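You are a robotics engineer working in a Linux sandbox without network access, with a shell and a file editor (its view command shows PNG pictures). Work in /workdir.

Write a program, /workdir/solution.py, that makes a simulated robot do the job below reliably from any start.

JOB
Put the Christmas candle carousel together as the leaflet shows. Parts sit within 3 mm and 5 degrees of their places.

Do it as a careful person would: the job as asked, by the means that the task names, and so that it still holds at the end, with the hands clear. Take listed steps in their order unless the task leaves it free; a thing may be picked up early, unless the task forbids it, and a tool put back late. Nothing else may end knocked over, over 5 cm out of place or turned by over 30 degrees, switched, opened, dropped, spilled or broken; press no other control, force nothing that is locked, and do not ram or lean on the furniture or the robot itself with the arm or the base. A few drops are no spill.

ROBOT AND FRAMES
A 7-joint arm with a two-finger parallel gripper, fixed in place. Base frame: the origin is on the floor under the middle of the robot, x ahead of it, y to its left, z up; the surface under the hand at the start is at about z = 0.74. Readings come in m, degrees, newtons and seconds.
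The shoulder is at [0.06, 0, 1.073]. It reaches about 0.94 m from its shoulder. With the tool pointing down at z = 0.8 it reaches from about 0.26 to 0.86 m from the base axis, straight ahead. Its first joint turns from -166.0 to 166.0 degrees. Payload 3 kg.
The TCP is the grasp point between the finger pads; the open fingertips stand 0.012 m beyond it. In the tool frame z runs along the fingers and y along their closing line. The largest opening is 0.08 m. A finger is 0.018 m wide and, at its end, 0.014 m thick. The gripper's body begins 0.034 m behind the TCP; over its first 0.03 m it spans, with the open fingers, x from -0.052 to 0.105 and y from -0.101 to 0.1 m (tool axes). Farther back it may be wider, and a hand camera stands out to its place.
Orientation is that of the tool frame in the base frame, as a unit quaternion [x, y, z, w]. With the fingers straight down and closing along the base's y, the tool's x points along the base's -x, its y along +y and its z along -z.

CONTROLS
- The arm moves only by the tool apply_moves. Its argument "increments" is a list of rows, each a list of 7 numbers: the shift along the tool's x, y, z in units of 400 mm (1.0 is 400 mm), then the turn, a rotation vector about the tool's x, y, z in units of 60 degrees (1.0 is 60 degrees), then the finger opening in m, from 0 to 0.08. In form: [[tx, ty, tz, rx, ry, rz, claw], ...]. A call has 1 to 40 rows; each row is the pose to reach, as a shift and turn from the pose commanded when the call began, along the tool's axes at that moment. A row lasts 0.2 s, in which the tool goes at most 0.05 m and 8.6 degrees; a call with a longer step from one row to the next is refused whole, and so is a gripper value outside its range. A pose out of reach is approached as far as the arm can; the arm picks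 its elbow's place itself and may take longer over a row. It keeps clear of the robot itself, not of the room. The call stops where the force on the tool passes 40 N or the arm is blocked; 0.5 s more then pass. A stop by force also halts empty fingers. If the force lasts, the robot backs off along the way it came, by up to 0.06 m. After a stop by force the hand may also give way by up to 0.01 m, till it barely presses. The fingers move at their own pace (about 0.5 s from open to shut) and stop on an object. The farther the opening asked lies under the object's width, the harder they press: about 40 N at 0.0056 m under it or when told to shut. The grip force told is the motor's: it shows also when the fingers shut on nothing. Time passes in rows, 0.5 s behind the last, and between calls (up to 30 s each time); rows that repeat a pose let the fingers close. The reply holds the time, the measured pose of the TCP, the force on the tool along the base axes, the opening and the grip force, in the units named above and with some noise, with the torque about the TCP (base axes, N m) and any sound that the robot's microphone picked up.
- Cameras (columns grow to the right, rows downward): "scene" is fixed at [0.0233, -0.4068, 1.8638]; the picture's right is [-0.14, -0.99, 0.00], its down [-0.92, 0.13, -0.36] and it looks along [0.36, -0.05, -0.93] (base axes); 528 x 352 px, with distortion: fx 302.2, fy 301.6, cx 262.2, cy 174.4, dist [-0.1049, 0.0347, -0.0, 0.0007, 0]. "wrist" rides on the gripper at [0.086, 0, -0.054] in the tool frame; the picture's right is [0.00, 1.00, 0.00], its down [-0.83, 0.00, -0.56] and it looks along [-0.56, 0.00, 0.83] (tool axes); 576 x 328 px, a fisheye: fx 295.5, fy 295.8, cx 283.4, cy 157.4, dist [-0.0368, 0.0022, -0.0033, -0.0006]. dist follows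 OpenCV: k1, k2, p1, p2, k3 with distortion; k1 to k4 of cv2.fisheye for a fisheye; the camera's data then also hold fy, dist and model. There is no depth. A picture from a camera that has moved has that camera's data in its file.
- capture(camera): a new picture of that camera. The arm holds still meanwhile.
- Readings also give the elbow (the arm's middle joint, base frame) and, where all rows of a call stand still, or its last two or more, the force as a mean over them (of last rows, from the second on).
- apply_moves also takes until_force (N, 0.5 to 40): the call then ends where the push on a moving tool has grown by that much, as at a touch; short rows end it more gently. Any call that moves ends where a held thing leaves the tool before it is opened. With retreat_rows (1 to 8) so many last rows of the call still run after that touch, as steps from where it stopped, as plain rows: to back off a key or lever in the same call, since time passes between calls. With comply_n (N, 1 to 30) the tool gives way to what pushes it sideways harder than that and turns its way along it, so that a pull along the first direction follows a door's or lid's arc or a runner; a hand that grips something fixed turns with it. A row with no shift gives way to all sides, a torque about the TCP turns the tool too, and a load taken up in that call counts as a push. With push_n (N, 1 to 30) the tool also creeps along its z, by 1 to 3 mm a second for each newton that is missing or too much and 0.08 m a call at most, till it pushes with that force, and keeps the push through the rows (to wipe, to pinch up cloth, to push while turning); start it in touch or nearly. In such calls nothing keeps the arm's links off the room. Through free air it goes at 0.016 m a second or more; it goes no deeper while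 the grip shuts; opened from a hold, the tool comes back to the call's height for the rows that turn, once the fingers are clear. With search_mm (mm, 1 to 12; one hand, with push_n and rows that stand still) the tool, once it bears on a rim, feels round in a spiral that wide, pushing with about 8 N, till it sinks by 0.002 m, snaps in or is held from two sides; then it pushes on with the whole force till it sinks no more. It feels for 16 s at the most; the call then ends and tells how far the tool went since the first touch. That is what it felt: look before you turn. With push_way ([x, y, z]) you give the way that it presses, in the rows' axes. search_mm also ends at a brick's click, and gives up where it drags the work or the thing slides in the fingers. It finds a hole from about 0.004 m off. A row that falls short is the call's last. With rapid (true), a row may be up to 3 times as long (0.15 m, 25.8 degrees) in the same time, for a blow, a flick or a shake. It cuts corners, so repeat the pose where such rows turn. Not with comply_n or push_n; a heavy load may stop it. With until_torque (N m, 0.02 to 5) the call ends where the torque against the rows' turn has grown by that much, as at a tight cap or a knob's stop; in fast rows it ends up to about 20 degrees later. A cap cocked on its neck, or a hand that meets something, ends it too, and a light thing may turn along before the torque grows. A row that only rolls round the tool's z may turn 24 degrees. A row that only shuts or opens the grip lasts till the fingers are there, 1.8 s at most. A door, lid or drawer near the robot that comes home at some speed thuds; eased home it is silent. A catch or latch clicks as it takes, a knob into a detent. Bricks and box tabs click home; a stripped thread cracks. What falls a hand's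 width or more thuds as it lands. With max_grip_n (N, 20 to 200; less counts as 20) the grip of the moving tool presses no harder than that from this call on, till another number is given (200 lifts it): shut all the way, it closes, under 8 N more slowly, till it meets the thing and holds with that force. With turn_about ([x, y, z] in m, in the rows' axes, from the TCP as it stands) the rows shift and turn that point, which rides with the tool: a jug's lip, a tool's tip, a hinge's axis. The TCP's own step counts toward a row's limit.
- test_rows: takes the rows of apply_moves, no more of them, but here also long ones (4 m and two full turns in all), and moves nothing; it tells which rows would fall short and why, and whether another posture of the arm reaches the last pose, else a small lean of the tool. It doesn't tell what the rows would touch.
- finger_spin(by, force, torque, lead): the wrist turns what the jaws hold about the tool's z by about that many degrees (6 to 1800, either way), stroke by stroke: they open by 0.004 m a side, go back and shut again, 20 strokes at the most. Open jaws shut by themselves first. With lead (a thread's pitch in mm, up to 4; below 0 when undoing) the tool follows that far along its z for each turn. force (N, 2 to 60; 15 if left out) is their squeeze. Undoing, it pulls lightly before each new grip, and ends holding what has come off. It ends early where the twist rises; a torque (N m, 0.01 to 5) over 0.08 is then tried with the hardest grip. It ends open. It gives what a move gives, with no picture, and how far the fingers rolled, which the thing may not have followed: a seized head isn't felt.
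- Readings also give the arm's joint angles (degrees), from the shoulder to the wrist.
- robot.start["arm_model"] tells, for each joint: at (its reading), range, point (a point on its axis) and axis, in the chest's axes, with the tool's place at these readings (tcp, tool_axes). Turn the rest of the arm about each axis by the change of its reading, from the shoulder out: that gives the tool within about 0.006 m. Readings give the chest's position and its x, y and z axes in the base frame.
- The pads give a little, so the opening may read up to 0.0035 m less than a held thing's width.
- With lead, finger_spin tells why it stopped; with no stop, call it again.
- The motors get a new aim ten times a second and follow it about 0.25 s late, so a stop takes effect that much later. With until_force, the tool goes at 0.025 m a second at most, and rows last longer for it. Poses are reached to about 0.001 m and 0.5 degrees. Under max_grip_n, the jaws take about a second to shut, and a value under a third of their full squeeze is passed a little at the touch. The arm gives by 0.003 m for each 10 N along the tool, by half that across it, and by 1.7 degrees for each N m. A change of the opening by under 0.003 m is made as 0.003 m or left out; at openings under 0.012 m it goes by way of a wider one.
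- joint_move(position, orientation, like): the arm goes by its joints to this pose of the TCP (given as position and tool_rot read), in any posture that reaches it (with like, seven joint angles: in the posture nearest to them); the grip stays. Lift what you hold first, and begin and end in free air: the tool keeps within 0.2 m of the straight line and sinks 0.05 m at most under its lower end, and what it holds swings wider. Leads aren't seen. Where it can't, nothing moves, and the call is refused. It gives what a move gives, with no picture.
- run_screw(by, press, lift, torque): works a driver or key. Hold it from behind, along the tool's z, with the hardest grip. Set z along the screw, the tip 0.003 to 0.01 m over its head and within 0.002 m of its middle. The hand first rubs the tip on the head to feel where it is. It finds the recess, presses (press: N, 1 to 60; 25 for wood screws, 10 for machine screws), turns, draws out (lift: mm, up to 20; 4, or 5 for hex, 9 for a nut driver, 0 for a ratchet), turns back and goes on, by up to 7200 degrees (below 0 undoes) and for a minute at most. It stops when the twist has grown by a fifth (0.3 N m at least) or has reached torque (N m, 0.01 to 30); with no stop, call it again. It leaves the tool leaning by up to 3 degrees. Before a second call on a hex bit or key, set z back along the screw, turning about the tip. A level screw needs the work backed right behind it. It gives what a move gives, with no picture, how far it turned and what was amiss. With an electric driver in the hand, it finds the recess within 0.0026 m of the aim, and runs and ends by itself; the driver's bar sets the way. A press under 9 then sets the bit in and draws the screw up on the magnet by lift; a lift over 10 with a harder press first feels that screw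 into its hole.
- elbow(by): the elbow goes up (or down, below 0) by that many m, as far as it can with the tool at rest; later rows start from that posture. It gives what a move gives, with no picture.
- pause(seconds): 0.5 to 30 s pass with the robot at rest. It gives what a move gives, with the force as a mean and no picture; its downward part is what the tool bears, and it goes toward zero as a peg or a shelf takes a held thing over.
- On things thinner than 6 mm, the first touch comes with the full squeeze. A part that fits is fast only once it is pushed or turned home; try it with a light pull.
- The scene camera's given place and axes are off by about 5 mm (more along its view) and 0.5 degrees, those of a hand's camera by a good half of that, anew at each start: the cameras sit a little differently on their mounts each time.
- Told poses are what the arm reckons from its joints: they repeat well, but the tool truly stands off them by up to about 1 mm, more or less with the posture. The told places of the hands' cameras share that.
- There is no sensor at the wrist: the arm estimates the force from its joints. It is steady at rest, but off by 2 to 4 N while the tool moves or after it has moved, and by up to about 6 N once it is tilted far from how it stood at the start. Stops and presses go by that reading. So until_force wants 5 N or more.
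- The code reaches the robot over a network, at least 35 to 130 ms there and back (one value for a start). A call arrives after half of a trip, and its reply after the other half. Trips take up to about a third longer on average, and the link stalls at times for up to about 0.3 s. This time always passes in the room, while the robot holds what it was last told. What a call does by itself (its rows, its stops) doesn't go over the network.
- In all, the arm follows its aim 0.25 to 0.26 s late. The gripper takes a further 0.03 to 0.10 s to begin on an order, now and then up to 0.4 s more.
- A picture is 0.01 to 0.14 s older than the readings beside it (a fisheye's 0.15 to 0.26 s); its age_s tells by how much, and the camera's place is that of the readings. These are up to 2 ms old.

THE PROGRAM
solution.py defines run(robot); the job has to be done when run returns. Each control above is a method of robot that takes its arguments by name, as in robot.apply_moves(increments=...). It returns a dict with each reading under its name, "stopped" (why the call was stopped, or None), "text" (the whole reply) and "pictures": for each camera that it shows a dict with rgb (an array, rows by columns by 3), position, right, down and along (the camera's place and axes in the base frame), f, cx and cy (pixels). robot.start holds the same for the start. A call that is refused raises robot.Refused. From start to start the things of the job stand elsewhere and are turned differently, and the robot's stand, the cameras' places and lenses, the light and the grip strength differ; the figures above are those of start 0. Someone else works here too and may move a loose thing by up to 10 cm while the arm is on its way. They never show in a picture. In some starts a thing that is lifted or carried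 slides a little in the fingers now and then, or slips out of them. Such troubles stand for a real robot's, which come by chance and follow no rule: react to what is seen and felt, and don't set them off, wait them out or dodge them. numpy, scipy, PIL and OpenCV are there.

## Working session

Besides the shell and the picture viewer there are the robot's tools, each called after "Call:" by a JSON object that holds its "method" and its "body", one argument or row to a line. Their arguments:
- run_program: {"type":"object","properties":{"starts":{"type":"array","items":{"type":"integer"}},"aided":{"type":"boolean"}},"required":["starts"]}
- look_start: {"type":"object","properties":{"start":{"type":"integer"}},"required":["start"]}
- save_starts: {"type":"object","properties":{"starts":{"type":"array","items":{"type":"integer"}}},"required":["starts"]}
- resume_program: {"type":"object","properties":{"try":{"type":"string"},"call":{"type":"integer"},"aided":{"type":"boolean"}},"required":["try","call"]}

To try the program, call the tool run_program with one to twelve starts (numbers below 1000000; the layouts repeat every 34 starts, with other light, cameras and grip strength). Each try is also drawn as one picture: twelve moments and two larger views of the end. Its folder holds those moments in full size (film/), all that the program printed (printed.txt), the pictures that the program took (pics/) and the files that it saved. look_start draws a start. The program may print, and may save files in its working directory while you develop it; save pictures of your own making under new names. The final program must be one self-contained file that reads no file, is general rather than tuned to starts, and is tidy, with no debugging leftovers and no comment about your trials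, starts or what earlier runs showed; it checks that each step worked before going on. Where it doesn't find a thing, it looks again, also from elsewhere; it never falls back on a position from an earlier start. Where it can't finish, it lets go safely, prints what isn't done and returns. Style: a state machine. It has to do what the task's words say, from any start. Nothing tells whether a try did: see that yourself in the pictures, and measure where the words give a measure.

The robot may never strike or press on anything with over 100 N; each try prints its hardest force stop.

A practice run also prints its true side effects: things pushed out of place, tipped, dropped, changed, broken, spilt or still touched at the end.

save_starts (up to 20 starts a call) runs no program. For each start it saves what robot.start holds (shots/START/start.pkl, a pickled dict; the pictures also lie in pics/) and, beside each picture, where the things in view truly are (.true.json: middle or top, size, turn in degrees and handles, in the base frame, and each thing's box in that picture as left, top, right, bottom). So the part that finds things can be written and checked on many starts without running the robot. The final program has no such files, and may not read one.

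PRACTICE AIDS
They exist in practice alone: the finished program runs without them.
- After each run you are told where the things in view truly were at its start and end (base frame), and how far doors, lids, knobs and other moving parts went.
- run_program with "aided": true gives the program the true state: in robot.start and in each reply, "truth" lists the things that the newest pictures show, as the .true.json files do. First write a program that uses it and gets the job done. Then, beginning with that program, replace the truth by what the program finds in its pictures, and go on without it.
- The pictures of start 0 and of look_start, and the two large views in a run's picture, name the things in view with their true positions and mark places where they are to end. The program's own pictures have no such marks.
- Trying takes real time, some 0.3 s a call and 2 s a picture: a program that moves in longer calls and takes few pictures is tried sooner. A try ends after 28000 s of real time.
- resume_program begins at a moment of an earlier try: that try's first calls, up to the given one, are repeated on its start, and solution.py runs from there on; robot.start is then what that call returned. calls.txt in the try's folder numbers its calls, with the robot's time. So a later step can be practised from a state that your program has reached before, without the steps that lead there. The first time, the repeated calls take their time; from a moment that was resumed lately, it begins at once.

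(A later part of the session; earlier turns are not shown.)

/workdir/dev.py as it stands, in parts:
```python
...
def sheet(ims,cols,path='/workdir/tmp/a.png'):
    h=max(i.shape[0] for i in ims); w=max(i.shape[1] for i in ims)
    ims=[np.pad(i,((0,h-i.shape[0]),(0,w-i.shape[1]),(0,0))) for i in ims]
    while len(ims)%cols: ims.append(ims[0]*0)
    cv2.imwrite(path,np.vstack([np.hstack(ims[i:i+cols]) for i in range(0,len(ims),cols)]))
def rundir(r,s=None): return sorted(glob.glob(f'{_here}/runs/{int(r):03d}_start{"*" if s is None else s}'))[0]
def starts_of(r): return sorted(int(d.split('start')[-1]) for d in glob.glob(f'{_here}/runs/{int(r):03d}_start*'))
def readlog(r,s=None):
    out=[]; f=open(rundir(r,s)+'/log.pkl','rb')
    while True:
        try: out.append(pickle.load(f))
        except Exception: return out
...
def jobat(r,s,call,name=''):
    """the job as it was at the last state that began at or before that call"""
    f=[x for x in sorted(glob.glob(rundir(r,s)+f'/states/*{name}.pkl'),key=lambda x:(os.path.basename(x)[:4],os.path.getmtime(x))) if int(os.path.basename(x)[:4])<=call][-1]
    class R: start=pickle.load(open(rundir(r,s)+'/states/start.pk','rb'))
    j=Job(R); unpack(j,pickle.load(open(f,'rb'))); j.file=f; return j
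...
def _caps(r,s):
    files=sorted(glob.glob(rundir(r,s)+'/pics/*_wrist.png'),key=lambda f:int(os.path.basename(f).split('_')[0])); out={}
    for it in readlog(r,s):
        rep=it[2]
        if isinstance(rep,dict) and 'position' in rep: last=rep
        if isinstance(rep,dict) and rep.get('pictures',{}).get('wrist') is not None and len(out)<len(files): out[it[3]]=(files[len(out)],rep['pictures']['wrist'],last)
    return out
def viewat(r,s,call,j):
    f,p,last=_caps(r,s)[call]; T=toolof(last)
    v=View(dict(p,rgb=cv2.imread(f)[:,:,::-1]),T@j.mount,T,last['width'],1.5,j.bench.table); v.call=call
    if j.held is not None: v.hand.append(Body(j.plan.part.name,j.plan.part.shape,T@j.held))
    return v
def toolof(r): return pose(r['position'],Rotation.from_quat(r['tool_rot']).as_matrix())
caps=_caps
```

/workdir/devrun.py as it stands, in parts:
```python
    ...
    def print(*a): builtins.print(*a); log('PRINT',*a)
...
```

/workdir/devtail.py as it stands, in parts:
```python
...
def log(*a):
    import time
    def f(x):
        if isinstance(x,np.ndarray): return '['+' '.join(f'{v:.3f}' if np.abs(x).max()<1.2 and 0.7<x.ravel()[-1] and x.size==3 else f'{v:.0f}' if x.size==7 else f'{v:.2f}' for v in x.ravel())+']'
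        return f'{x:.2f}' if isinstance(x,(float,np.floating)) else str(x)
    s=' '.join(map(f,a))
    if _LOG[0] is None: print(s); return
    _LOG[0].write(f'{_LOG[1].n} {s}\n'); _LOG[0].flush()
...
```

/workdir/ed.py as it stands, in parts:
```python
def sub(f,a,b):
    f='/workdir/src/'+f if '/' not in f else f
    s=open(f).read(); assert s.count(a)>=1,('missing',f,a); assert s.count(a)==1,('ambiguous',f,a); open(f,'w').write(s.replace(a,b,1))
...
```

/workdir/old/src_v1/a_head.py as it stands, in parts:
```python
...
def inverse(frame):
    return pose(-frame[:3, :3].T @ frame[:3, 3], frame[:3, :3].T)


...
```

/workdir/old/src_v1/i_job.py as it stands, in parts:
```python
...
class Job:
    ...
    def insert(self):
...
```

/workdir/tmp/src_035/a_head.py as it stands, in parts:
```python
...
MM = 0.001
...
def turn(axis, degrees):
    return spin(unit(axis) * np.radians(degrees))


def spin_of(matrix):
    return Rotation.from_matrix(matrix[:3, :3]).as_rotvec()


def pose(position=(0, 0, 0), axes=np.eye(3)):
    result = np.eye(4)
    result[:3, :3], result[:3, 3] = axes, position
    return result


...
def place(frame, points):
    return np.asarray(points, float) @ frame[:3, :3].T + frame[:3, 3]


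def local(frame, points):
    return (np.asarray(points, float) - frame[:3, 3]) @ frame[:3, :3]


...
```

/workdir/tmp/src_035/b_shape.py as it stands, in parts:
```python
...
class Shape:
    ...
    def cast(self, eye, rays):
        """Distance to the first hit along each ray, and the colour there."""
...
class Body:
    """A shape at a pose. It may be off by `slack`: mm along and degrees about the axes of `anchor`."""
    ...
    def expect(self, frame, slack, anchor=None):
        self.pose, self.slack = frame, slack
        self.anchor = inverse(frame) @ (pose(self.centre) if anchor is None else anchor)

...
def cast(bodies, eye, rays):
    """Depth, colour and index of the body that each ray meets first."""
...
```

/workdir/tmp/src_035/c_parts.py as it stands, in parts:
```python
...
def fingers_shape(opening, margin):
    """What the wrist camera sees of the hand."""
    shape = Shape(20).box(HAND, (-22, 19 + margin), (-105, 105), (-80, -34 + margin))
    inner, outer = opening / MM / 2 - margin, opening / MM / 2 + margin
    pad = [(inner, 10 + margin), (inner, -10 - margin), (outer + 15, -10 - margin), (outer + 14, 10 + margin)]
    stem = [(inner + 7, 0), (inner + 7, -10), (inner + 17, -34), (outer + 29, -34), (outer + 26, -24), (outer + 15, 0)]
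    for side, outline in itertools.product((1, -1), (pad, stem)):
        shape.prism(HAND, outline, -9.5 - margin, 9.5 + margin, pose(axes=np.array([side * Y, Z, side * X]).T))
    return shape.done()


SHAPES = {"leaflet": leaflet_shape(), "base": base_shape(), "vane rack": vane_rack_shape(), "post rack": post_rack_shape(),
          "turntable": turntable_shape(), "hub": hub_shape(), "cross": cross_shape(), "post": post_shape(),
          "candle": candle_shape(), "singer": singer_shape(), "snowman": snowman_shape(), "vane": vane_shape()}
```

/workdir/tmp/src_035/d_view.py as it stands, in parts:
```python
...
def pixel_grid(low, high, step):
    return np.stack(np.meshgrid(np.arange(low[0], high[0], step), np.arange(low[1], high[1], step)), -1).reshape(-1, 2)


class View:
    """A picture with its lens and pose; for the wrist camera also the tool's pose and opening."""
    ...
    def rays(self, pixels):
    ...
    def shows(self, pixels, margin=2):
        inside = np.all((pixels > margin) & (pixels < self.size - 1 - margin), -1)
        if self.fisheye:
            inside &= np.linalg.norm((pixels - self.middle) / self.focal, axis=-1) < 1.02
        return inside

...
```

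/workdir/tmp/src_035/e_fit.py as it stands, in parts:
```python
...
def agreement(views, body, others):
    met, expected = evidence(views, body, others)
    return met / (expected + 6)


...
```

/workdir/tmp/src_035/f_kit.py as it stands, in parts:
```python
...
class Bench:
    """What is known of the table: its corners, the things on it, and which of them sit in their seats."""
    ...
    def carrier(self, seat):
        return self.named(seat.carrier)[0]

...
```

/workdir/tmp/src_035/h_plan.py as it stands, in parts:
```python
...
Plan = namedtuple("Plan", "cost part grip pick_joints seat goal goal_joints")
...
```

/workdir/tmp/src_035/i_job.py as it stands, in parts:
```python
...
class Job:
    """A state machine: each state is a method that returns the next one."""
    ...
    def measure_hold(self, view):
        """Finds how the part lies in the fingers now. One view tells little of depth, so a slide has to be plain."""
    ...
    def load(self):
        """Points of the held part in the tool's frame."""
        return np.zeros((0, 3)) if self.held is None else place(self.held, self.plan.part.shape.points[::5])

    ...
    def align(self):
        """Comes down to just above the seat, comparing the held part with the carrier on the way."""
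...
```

View /workdir/tmp/a.png

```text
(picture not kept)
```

```bash
cd /workdir && cat > tmp/z5.py <<'E'
import sys; sys.path.insert(0,'/workdir')
from dev import *
ims=[]
for a in sys.argv[1:]:
    r,s,c=map(int,a.split(':')); j=jobat(r,s,c-1); c=min(k for k in caps(r,s) if k>=c); v=viewat(r,s,c,j); print(a,j.mount[:3,3]/MM,v.opening)
    px=pixel_grid((0,0),v.size,1); hid=(cast(v.hand[:1],v.eye,v.rays(px))[2]>=0).reshape(v.size[1],v.size[0]); sh=v.shows(px,5).reshape(hid.shape)
    im=np.ascontiguousarray(v.rgb[:,:,::-1]).astype('u1'); crop=lambda a:cv2.resize(a[200:328,200:375],None,fx=3,fy=3,interpolation=cv2.INTER_CUBIC)
    im=crop(im)
    for m,c in ((hid,(0,0,255)),):
        cs,_=cv2.findContours((crop(m.astype('u1')*255)>127).astype('u1'),cv2.RETR_LIST,cv2.CHAIN_APPROX_NONE); cv2.drawContours(im,cs,-1,c,1)
    ims.append(im)
sheet(ims,3)
E
python3 tmp/z5.py 28:104:669 30:40:614 31:136:640 31:140:796 31:145:671 36:174:721 31:163:605 30:119:645 28:107:708
```

```text
28:104:669 [ 81.8156   2.7714 -48.3731] 0.0112
30:40:614 [ 86.1909   0.3572 -51.5571] 0.0112
31:136:640 [ 87.9397   2.6334 -53.652 ] 0.0114
31:140:796 [ 84.2613   0.0534 -52.6371] 0.0121
31:145:671 [ 86.7317  -1.7582 -56.8091] 0.011
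36:174:721 [ 88.8902  -4.5679 -58.9209] 0.0115
31:163:605 [ 89.1361   0.6647 -51.693 ] 0.0114
30:119:645 [ 87.9306  -3.0698 -58.4411] 0.0113
28:107:708 [ 82.2872  -1.6498 -49.9726] 0.04
```

View /workdir/tmp/a.png

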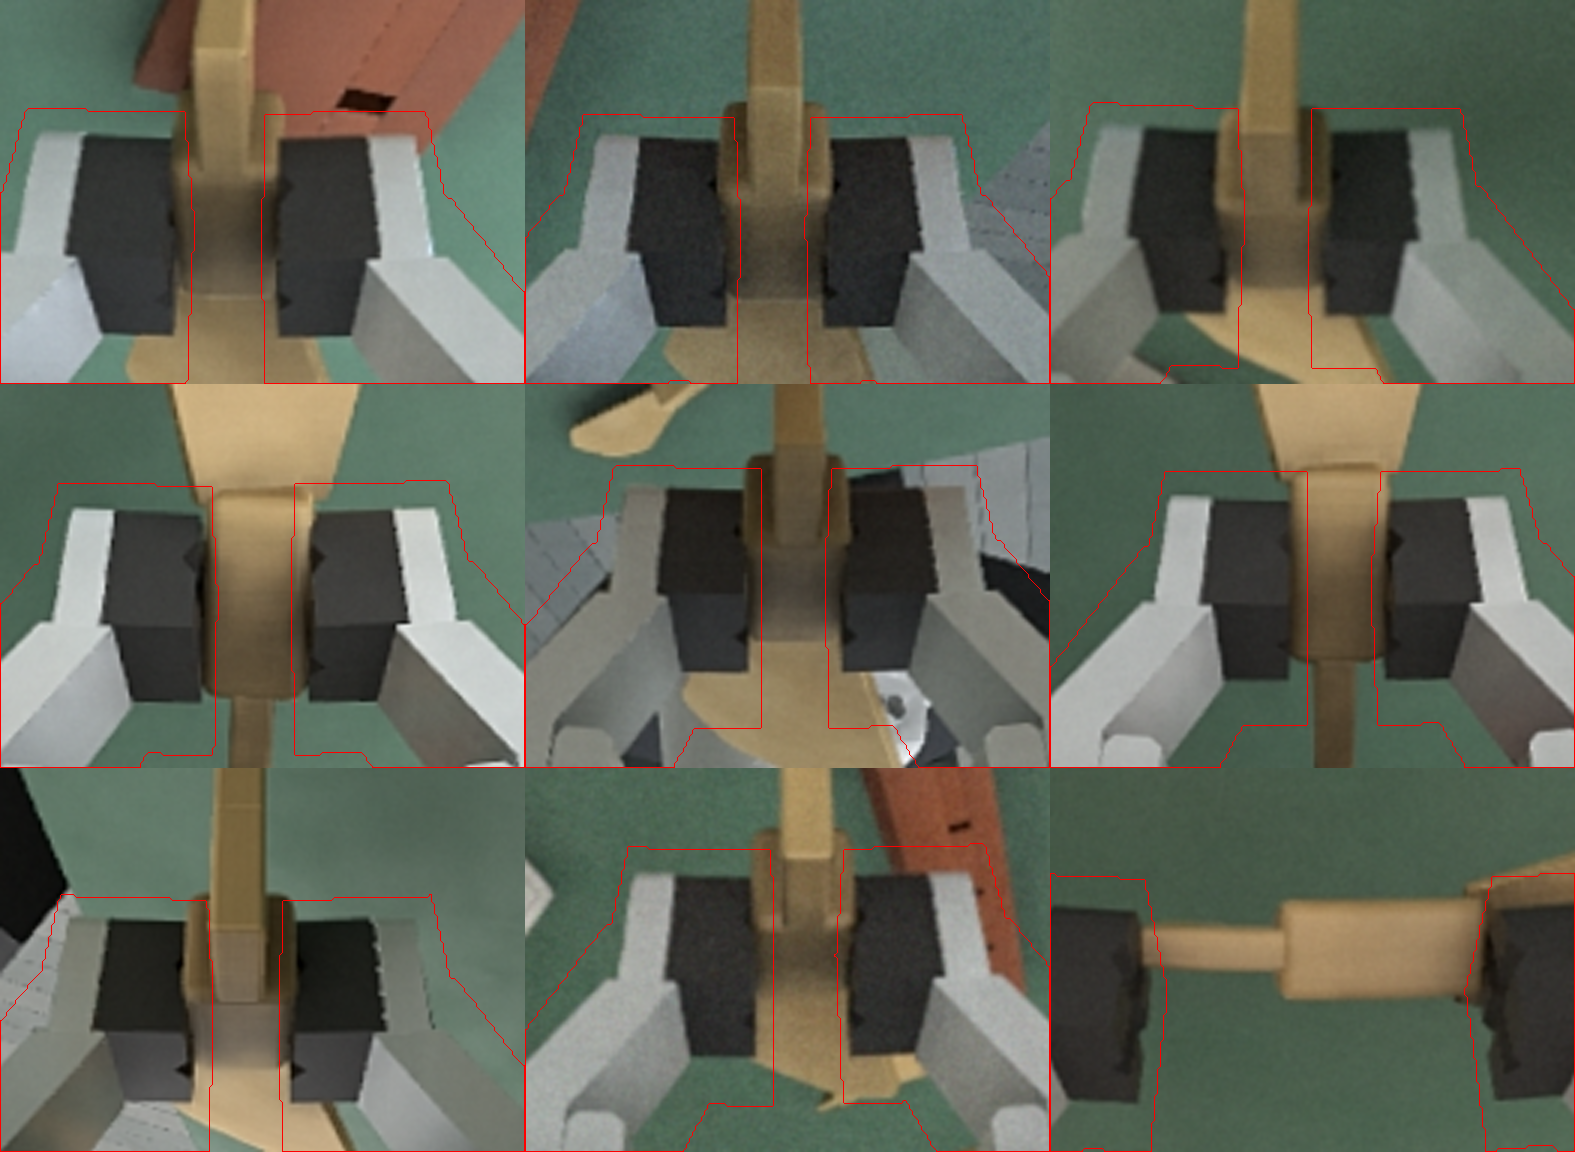

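```bash
cd /workdir && cat > tmp/z6.py <<'E'
import sys; sys.path.insert(0,'/workdir')
from dev import *
for r in (22,23,24,25,26,27,28,29,30,31,32,33,34,36):
    out=[]
    for s in starts_of(r):
        try: L=readlog(r,s)
        except Exception: continue
        n=sum(1 for it in L if isinstance(it[2],dict) and it[2].get('truth')); out.append((s,n,len(glob.glob(rundir(r,s)+'/states/*.pkl'))>0))
    print(r,out[:12])
L=readlog(31,145)
for it in L:
    if isinstance(it[2],dict) and 650<=it[3]<=660 and it[2].get('truth'):
        print(it[3],[t for t in it[2]['truth'] if 'vane' in str(t.get('name',t))][:2])
E
python3 tmp/z6.py | cut -c1-700; cat devtail.py | head -50
```

```text
22 []
23 [(22, 0, True), (23, 0, True), (24, 0, True), (26, 0, True), (27, 0, True), (29, 0, True), (30, 0, True), (31, 0, True), (32, 0, True), (35, 0, True), (43, 0, True), (55, 0, True)]
24 [(34, 0, True), (36, 0, True), (40, 0, True), (41, 0, True), (44, 0, True), (45, 0, True), (46, 0, True), (47, 0, True), (48, 0, True), (49, 0, True), (50, 0, True), (62, 0, True)]
25 [(37, 0, True), (38, 0, True), (39, 0, True), (42, 0, True), (51, 0, True), (52, 0, True), (53, 0, True), (54, 0, True), (59, 0, True), (67, 0, True), (81, 0, True), (96, 0, True)]
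26 [(59, 360, True)]
27 [(39, 301, True)]
28 [(100, 716, True), (103, 751, True), (104, 870, True), (107, 765, True), (110, 885, True), (113, 1091, True), (119, 970, True), (120, 380, True)]
29 [(2, 343, True), (9, 346, True)]
30 [(5, 807, True), (14, 822, True), (22, 513, True), (31, 1855, True), (40, 895, True), (113, 819, True), (119, 949, True), (120, 1016, True)]
31 [(136, 0, True), (137, 0, True), (138, 0, True), (140, 0, True), (143, 0, True), (145, 0, True), (148, 0, True), (157, 0, True), (159, 0, True), (160, 0, True), (162, 0, True), (163, 0, True)]
32 [(9, 407, True), (160, 30, True)]
33 [(160, 1116, True)]
34 [(160, 771, True)]
36 [(174, 797, True)]

_LOG=[None,None]
def log(*a):
    import time
    def f(x):
        if isinstance(x,np.ndarray): return '['+' '.join(f'{v:.3f}' if np.abs(x).max()<1.2 and 0.7<x.ravel()[-1] and x.size==3 else f'{v:.0f}' if x.size==7 else f'{v:.2f}' for v in x.ravel())+']'
        return f'{x:.2f}' if isinstance(x,(float,np.floating)) else str(x)
    s=' '.join(map(f,a))
    if _LOG[0] is None: print(s); return
    _LOG[0].write(f'{_LOG[1].n} {s}\n'); _LOG[0].flush()
SKIP=()
_SEATS=[s for st in STEPS for s in st]
def pack(job):
    b=job.bench; p=job.plan
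    d={k:v for k,v in job.__dict__.items() if k not in ('robot','arm','bench','planner','plan','scene') and not callable(v)}
    return dict(d=d,mishaps=list(job.planner.mishaps),table=b.table,bodies=[(x.name,x.pose) for x in b.bodies],seated={_SEATS.index(k):b.bodies.index(x) for k,x in b.seated.items()},kin=job.arm.kinematics.__dict__,aim=job.arm.aim,claw=job.arm.claw,joints=job.arm.joints,
        plan=None if p is None else tuple(p._replace(part=b.bodies.index(p.part) if p.part in b.bodies else (p.part.name,p.part.pose),grip=tuple(p.grip),seat=_SEATS.index(p.seat) if p.seat else None)))
def unpack(job,saved):
    b=job.bench; mk=lambda n,p: Body(n,SHAPES[n],p)
    job.__dict__.update(saved['d']); job.planner.mishaps=saved.get('mishaps',[]); b.table=saved['table']; b.bodies=[mk(*x) for x in saved['bodies']]; b.seated={_SEATS[k]:b.bodies[i] for k,i in saved['seated'].items()}
    job.arm.kinematics.__dict__.update(saved['kin']); job.arm.aim=saved['aim']; job.arm.claw=saved['claw']; job.arm.joints=saved['joints']
    if saved['plan']:
        p=Plan(*saved['plan']); job.plan=p._replace(part=mk(*p.part) if isinstance(p.part,tuple) else b.bodies[p.part],grip=Grip(*p.grip) if len(p.grip)==5 else Grip(*p.grip[:3],*p.grip[2:]),seat=None if p.seat is None else _SEATS[p.seat])
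```

```bash
cd /workdir && cat > tmp/z6.py <<'E'
import sys; sys.path.insert(0,'/workdir')
from dev import *
L=readlog(28,104)
for it in L:
    if isinstance(it[2],dict) and 'position' in it[2]: last=it[2]
    if isinstance(it[2],dict) and 660<=it[3]<=690 and it[2].get('truth') and it[0]=='capture':
        v=[t for t in it[2]['truth'] if 'vane' in str(t)]
        k=[x for x in v[0] if x in ('middle','top')][0]
        t=min(v,key=lambda t:np.linalg.norm(np.array(t.get('middle',t.get('top')))-last['position']))
        print(it[3],last['position'],t)
E
python3 tmp/z6.py | cut -c1-400
```

```text
Traceback (most recent call last):
  File "/workdir/tmp/z6.py", line 8, in <module>
    k=[x for x in v[0] if x in ('middle','top')][0]
      ~~~~~~~~~~~~~~~~~~~~~~~~~~~~~~~~~~~~~~~~~~^^^
IndexError: list index out of range
```

```bash
cd /workdir && cat > tmp/z6.py <<'E'
import sys; sys.path.insert(0,'/workdir')
from dev import *
L=readlog(28,104)
for it in L:
    if isinstance(it[2],dict) and 'position' in it[2]: last=it[2]
    if isinstance(it[2],dict) and 668<=it[3]<=678 and it[2].get('truth') and it[0]=='capture':
        v=[t for t in it[2]['truth'] if 'vane' in str(t)]
        print(it[3],last['position'],v)
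E
python3 tmp/z6.py | cut -c1-900
```

```text
669 [0.1413, 0.7012, 0.8256] [{'name': 'fan vane', 'centre': [0.114, 0.711, 0.81], 'size': [0.105, 0.039, 0.033], 'yaw': 156.0, 'tilt': 9, 'foot_top_z': [0.787, 0.833]}]
674 [0.4166, 0.3772, 1.0021] [{'name': 'fan vane', 'centre': [0.446, 0.375, 0.988], 'size': [0.105, 0.039, 0.033], 'yaw': -4.0, 'tilt': 7, 'foot_top_z': [0.965, 1.011]}]
677 [0.4162, 0.3779, 0.9641] [{'name': 'fan vane', 'centre': [0.444, 0.376, 0.946], 'size': [0.105, 0.039, 0.033], 'yaw': -5.0, 'tilt': 0, 'foot_top_z': [0.929, 0.963]}]
```

```bash
cd /workdir && cat > tmp/z7.py <<'E'
"""dataset of vane holds at the first look of align"""
import sys; sys.path.insert(0,'/workdir')
from dev import *
import dev
dev.log=lambda *a:None
out=[]
for r in (23,24,25,26,27,28,29,30,31,33,34,36):
  for s in starts_of(r):
    if (r,s)==(30,31): continue
    d=rundir(r,s)
    if not os.path.exists(d+'/log.pkl') or not glob.glob(d+'/pics/*.png'): continue
    L={it[3]:it for it in readlog(r,s)}; C=sorted(caps(r,s))
    notes=[l.split() for l in open(d+'/notes.txt')]
    for f in sorted(glob.glob(d+'/states/*align.pkl')):
        c=int(os.path.basename(f)[:4]); sv=pickle.load(open(f,'rb'))
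        if sv['plan'][1][0]!='vane' or sv['d']['pokes']: continue
        cs=[k for k in C if k>c][:2]; before=[k for k in C if k<=c][-1]
        if len(cs)<2: continue
        end=next((w for w in notes if len(w)>1 and w[0].isdigit() and int(w[0])>c and w[1] in ('SEATED','PLAN')),None)
        pokes=int(end[4]) if end and end[1]=='SEATED' else -1
        tr=[]
        for k in [before]+cs:
            last=caps(r,s)[k][2]; v=[t for t in L[k][2].get('truth') or [] if t['name']=='fan vane' and np.linalg.norm(np.array(t['centre'])-last['position'])<0.04]
            if v:
                t=v[0]; T=toolof(last); cz=t['centre'][2]
                tr.append((t.get('tilt',0),local(T,np.array(t['centre']))/MM,t['foot_top_z'] if 'foot_top_z' in t else None))
        out.append(dict(r=r,s=s,c=c,caps=cs,before=before,pokes=pokes,tr=tr))
        if len(tr)==3 and (pokes or np.linalg.norm(tr[0][1]-tr[1][1])>1.6 or tr[2][0]>2): print(r,s,c,pokes,[(a,b.round(1).tolist()) for a,b,_ in tr])
    dev._caps.cache_clear()
pickle.dump(out,open('tmp/holds.pkl','wb')); print(len(out),sum(len(o['tr'])==3 for o in out))
print(np.bincount([o['tr'][2][0] for o in out if len(o['tr'])==3]), np.bincount([o['pokes']+1 for o in out]))
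E
time python3 tmp/z7.py
```

```text
28 107 675 1 [(33, [-21.1, -0.9, 25.3]), (1, [-20.3, -1.1, 26.1]), (0, [-20.0, -0.8, 26.3])]
28 119 846 -1 [(19, [-26.9, -0.4, 13.0]), (4, [-27.0, 0.1, 12.7]), (14, [-27.1, 0.3, 15.2])]
30 120 996 0 [(22, [-26.0, -0.6, 12.1]), (1, [-24.8, 0.7, 11.3]), (1, [-25.2, 0.2, 12.0])]
365 19
[ 5 12  1  0  0  0  0  0  0  0  0  0  0  0  1] [  5 319  18  13   2   6   0   1   0   1]
real	0m14.637s
user	0m8.628s
sys	0m0.469s
```

```bash
cd /workdir && cat > tmp/z8.py <<'E'
import sys; sys.path.insert(0,'/workdir')
from dev import *
import dev
dev.log=lambda *a:None
H=pickle.load(open('tmp/holds.pkl','rb')); out=[]; last=None
for i,h in enumerate(H):
    if h['pokes']==0 and i%3: continue
    if last!=(h['r'],h['s']): dev._caps.cache_clear(); last=(h['r'],h['s'])
    j=jobat(h['r'],h['s'],h['c'],'align'); v=viewat(h['r'],h['s'],h['caps'][0],j)
    try: j.expect([v],j.bench.carrier(j.plan.seat))
    except Trouble: continue
    f,p,l=caps(h['r'],h['s'])[h['caps'][0]]
    out.append(dict(h,file=f,p=p,tool=toolof(l),width=l['width'],mount=j.mount,table=j.bench.table,bodies=[(b.name,b.pose) for b in j.bench.bodies],held=j.held,gripped=j.gripped))
pickle.dump(out,open('tmp/holds2.pkl','wb')); print(len(out))
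E
time python3 tmp/z8.py
cat > tmp/z9.py <<'E'
"""evaluate measure_hold on cached vane holds, with made-up slides"""
import sys; sys.path.insert(0,'/workdir')
from dev import *
import dev, types
from multiprocessing import Pool
dev.log=lambda *a:None
H=pickle.load(open('tmp/holds2.pkl','rb'))
FOOT=np.array([0,0,-16*MM])
def measure(h,drop=0,pitch=0,ahead=0):
    T=h['tool']; v=View(dict(h['p'],rgb=cv2.imread(h['file'])[:,:,::-1]),T@h['mount'],T,h['width'],1.5,h['table'])
    j=Job.__new__(Job); j.bench=Bench(h['table']); j.bench.bodies=[Body(n,SHAPES[n],p) for n,p in h['bodies']]; j.centred=True; j.pokes=0; j.mount=h['mount']
    j.arm=types.SimpleNamespace(opening=h['width'])
    un=inverse(pose(T[:3,:3].T@(-drop*MM*Z)-ahead*MM*X,turn(Y,pitch)))
    j.held,j.gripped=un@h['held'],un@h['gripped']
    part=Body('vane',SHAPES['vane'],T@j.held); j.plan=Plan(0,part,None,None,None,None,None); v.hand.append(Body('vane',part.shape,T@j.held))
    j.measure_hold(v)
    e=inverse(h['gripped'])@j.held
    return np.array([*((place(e,FOOT)-FOOT)/MM),np.degrees(spin_of(e))[1],agreement([v],v.hand[-1],j.bench.bodies)]),v,j
def one(i):
    h=H[i]; rng=np.random.default_rng(i); t=time.time()
    a=measure(h)[0]
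    if h['pokes']: return a,None,None,0
    sl=(rng.uniform(0,3),rng.uniform(3,14)*rng.choice([1,1,-1]),rng.normal()*0.4)
    return a,measure(h,*sl)[0],sl,time.time()-t
if __name__=='__main__':
    with Pool(2) as p: R=p.map(one,range(len(H)))
    A=np.array([r[0] for r,h in zip(R,H) if h['pokes']==0]); B=np.array([r[1] for r,h in zip(R,H) if h['pokes']==0])
    for n,a in (('plain',A),('slid',B)):
        print(n,len(a),'median',np.median(a,0).round(2),'|x| 50/90/max',np.percentile(np.abs(a[:,0]),[50,90,100]).round(2),'|pitch|',np.percentile(np.abs(a[:,3]),[50,90,100]).round(1),'|z|',np.percentile(np.abs(a[:,2]),[50,90,100]).round(1),'bad',np.sum((np.abs(a[:,0])>1.5)|(np.abs(a[:,3])>3.5)))
    print('poked:',' '.join(f"{h['s']}:{h['c']}/{h['pokes']}({r[0][0]:.1f},{r[0][3]:.0f})" for r,h in zip(R,H) if h['pokes']))
    print('time',np.mean([r[3] for r in R if r[3]]))
    pickle.dump(R,open('tmp/z9.pkl','wb'))
E
export OMP_NUM_THREADS=1; time python3 tmp/z9.py
```

```text
156
plain 111 median [ 0.21 -0.04  0.45 -0.3   0.79] |x| 50/90/max [0.35 1.07 4.82] |pitch| [0.6 2.1 6.7] |z| [0.7 1.9 3.1] bad 6
slid 111 median [ 1.15 -0.05 -0.57 -2.05  0.75] |x| 50/90/max [1.97 6.32 7.42] |pitch| [ 3.6 11.9 13.7] |z| [1.6 3.2 6.3] bad 64
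poked: 22:553/1(-0.6,1) 26:595/4(0.7,-1) 26:692/4(0.3,-0) 27:494/2(-0.6,1) 27:540/1(-0.3,1) 29:571/2(-0.9,2) 30:497/1(1.0,-1) 30:590/2(0.6,-0) 31:610/4(0.1,0) 32:495/2(-0.7,2) 32:627/8(-0.9,2) 35:767/4(0.2,0) 35:828/4(0.0,-0) 43:576/1(-0.4,4) 49:554/1(0.6,-2) 50:576/2(0.3,-1) 50:622/1(0.9,-2) 50:660/2(0.3,-1) 39:601/2(0.6,-2) 39:701/1(-1.2,2) 42:584/1(-0.0,-1) 52:532/1(0.0,-0) 53:543/3(0.1,0) 59:660/1(0.1,-0) 67:615/2(0.7,-1) 96:605/2(0.0,-0) 96:714/1(-1.3,2) 96:752/2(1.5,-3) 103:656/2(0.5,-1) 104:612/4(0.4,-1) 107:675/1(-1.2,3) 113:727/-1(0.2,-1) 119:594/-1(0.1,0) 5:549/-1(0.2,-0) 5:720/1(1.1,-2) 14:707/1(0.6,-1) 40:695/2(0.3,-1) 40:859/2(0.8,-2) 113:624/1(0.9,-1) 119:580/-1(0.4,-0) 120:674/1(0.1,-0) 140:755/1(0.3,-0) 145:653/6(-0.8,2) 163:525/3(0.1,0) 160:598/1(0.3,-0)
time 1.4870694671665226
real	1m38.927s
user	1m23.695s
sys	0m1.362s

real	1m40.156s
user	2m33.592s
sys	0m0.682s
```

```bash
cd /workdir && cat ed.py | head -20 && python3 - <<'E'
from ed import *
sub('c_parts','''    pad = [(inner, 10 + margin), (inner, -10 - margin), (outer + 15, -10 - margin), (outer + 14, 10 + margin)]''',
'''    pad = [(inner, 10 + margin), (inner, -5.5 - margin), (outer + 15, -5.5 - margin), (outer + 14, 10 + margin)]''')
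E
export OMP_NUM_THREADS=1; python3 tmp/z5.py 28:104:669 30:40:614 31:136:640 31:140:796 31:145:671 36:174:721 31:163:605 30:119:645 28:107:708; python3 tmp/z9.py | grep -v poked
```

```text
def sub(f,a,b):
    f='/workdir/src/'+f if '/' not in f else f
    s=open(f).read(); assert s.count(a)>=1,('missing',f,a); assert s.count(a)==1,('ambiguous',f,a); open(f,'w').write(s.replace(a,b,1))
def cut(f,a,b,new):
    """replace from marker a up to (not including) marker b"""
    f='/workdir/src/'+f if '/' not in f else f
    s=open(f).read(); assert s.count(a)==1,(s.count(a),a); i=s.index(a); j=len(s) if b is None else s.index(b,i+1); open(f,'w').write(s[:i]+new+s[j:])
28:104:669 [ 81.8156   2.7714 -48.3731] 0.0112
30:40:614 [ 86.1909   0.3572 -51.5571] 0.0112
31:136:640 [ 87.9397   2.6334 -53.652 ] 0.0114
31:140:796 [ 84.2613   0.0534 -52.6371] 0.0121
31:145:671 [ 86.7317  -1.7582 -56.8091] 0.011
36:174:721 [ 88.8902  -4.5679 -58.9209] 0.0115
31:163:605 [ 89.1361   0.6647 -51.693 ] 0.0114
30:119:645 [ 87.9306  -3.0698 -58.4411] 0.0113
28:107:708 [ 82.2872  -1.6498 -49.9726] 0.04
plain 111 median [ 0.21 -0.04  0.45 -0.3   0.79] |x| 50/90/max [0.35 1.07 4.82] |pitch| [0.6 2.1 6.7] |z| [0.7 1.9 3.1] bad 6
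slid 111 median [ 1.15 -0.05 -0.57 -2.05  0.75] |x| 50/90/max [1.97 6.32 7.42] |pitch| [ 3.6 11.9 13.7] |z| [1.6 3.2 6.3] bad 64
time 1.4356277225253817Traceback (most recent call last):
  File "<stdin>", line 2, in <module>
  File "/workdir/ed.py", line 3, in sub
    s=open(f).read(); assert s.count(a)>=1,('missing',f,a); assert s.count(a)==1,('ambiguous',f,a); open(f,'w').write(s.replace(a,b,1))
      ~~~~^^^
FileNotFoundError: [Errno 2] No such file or directory: '/workdir/src/c_parts'
```

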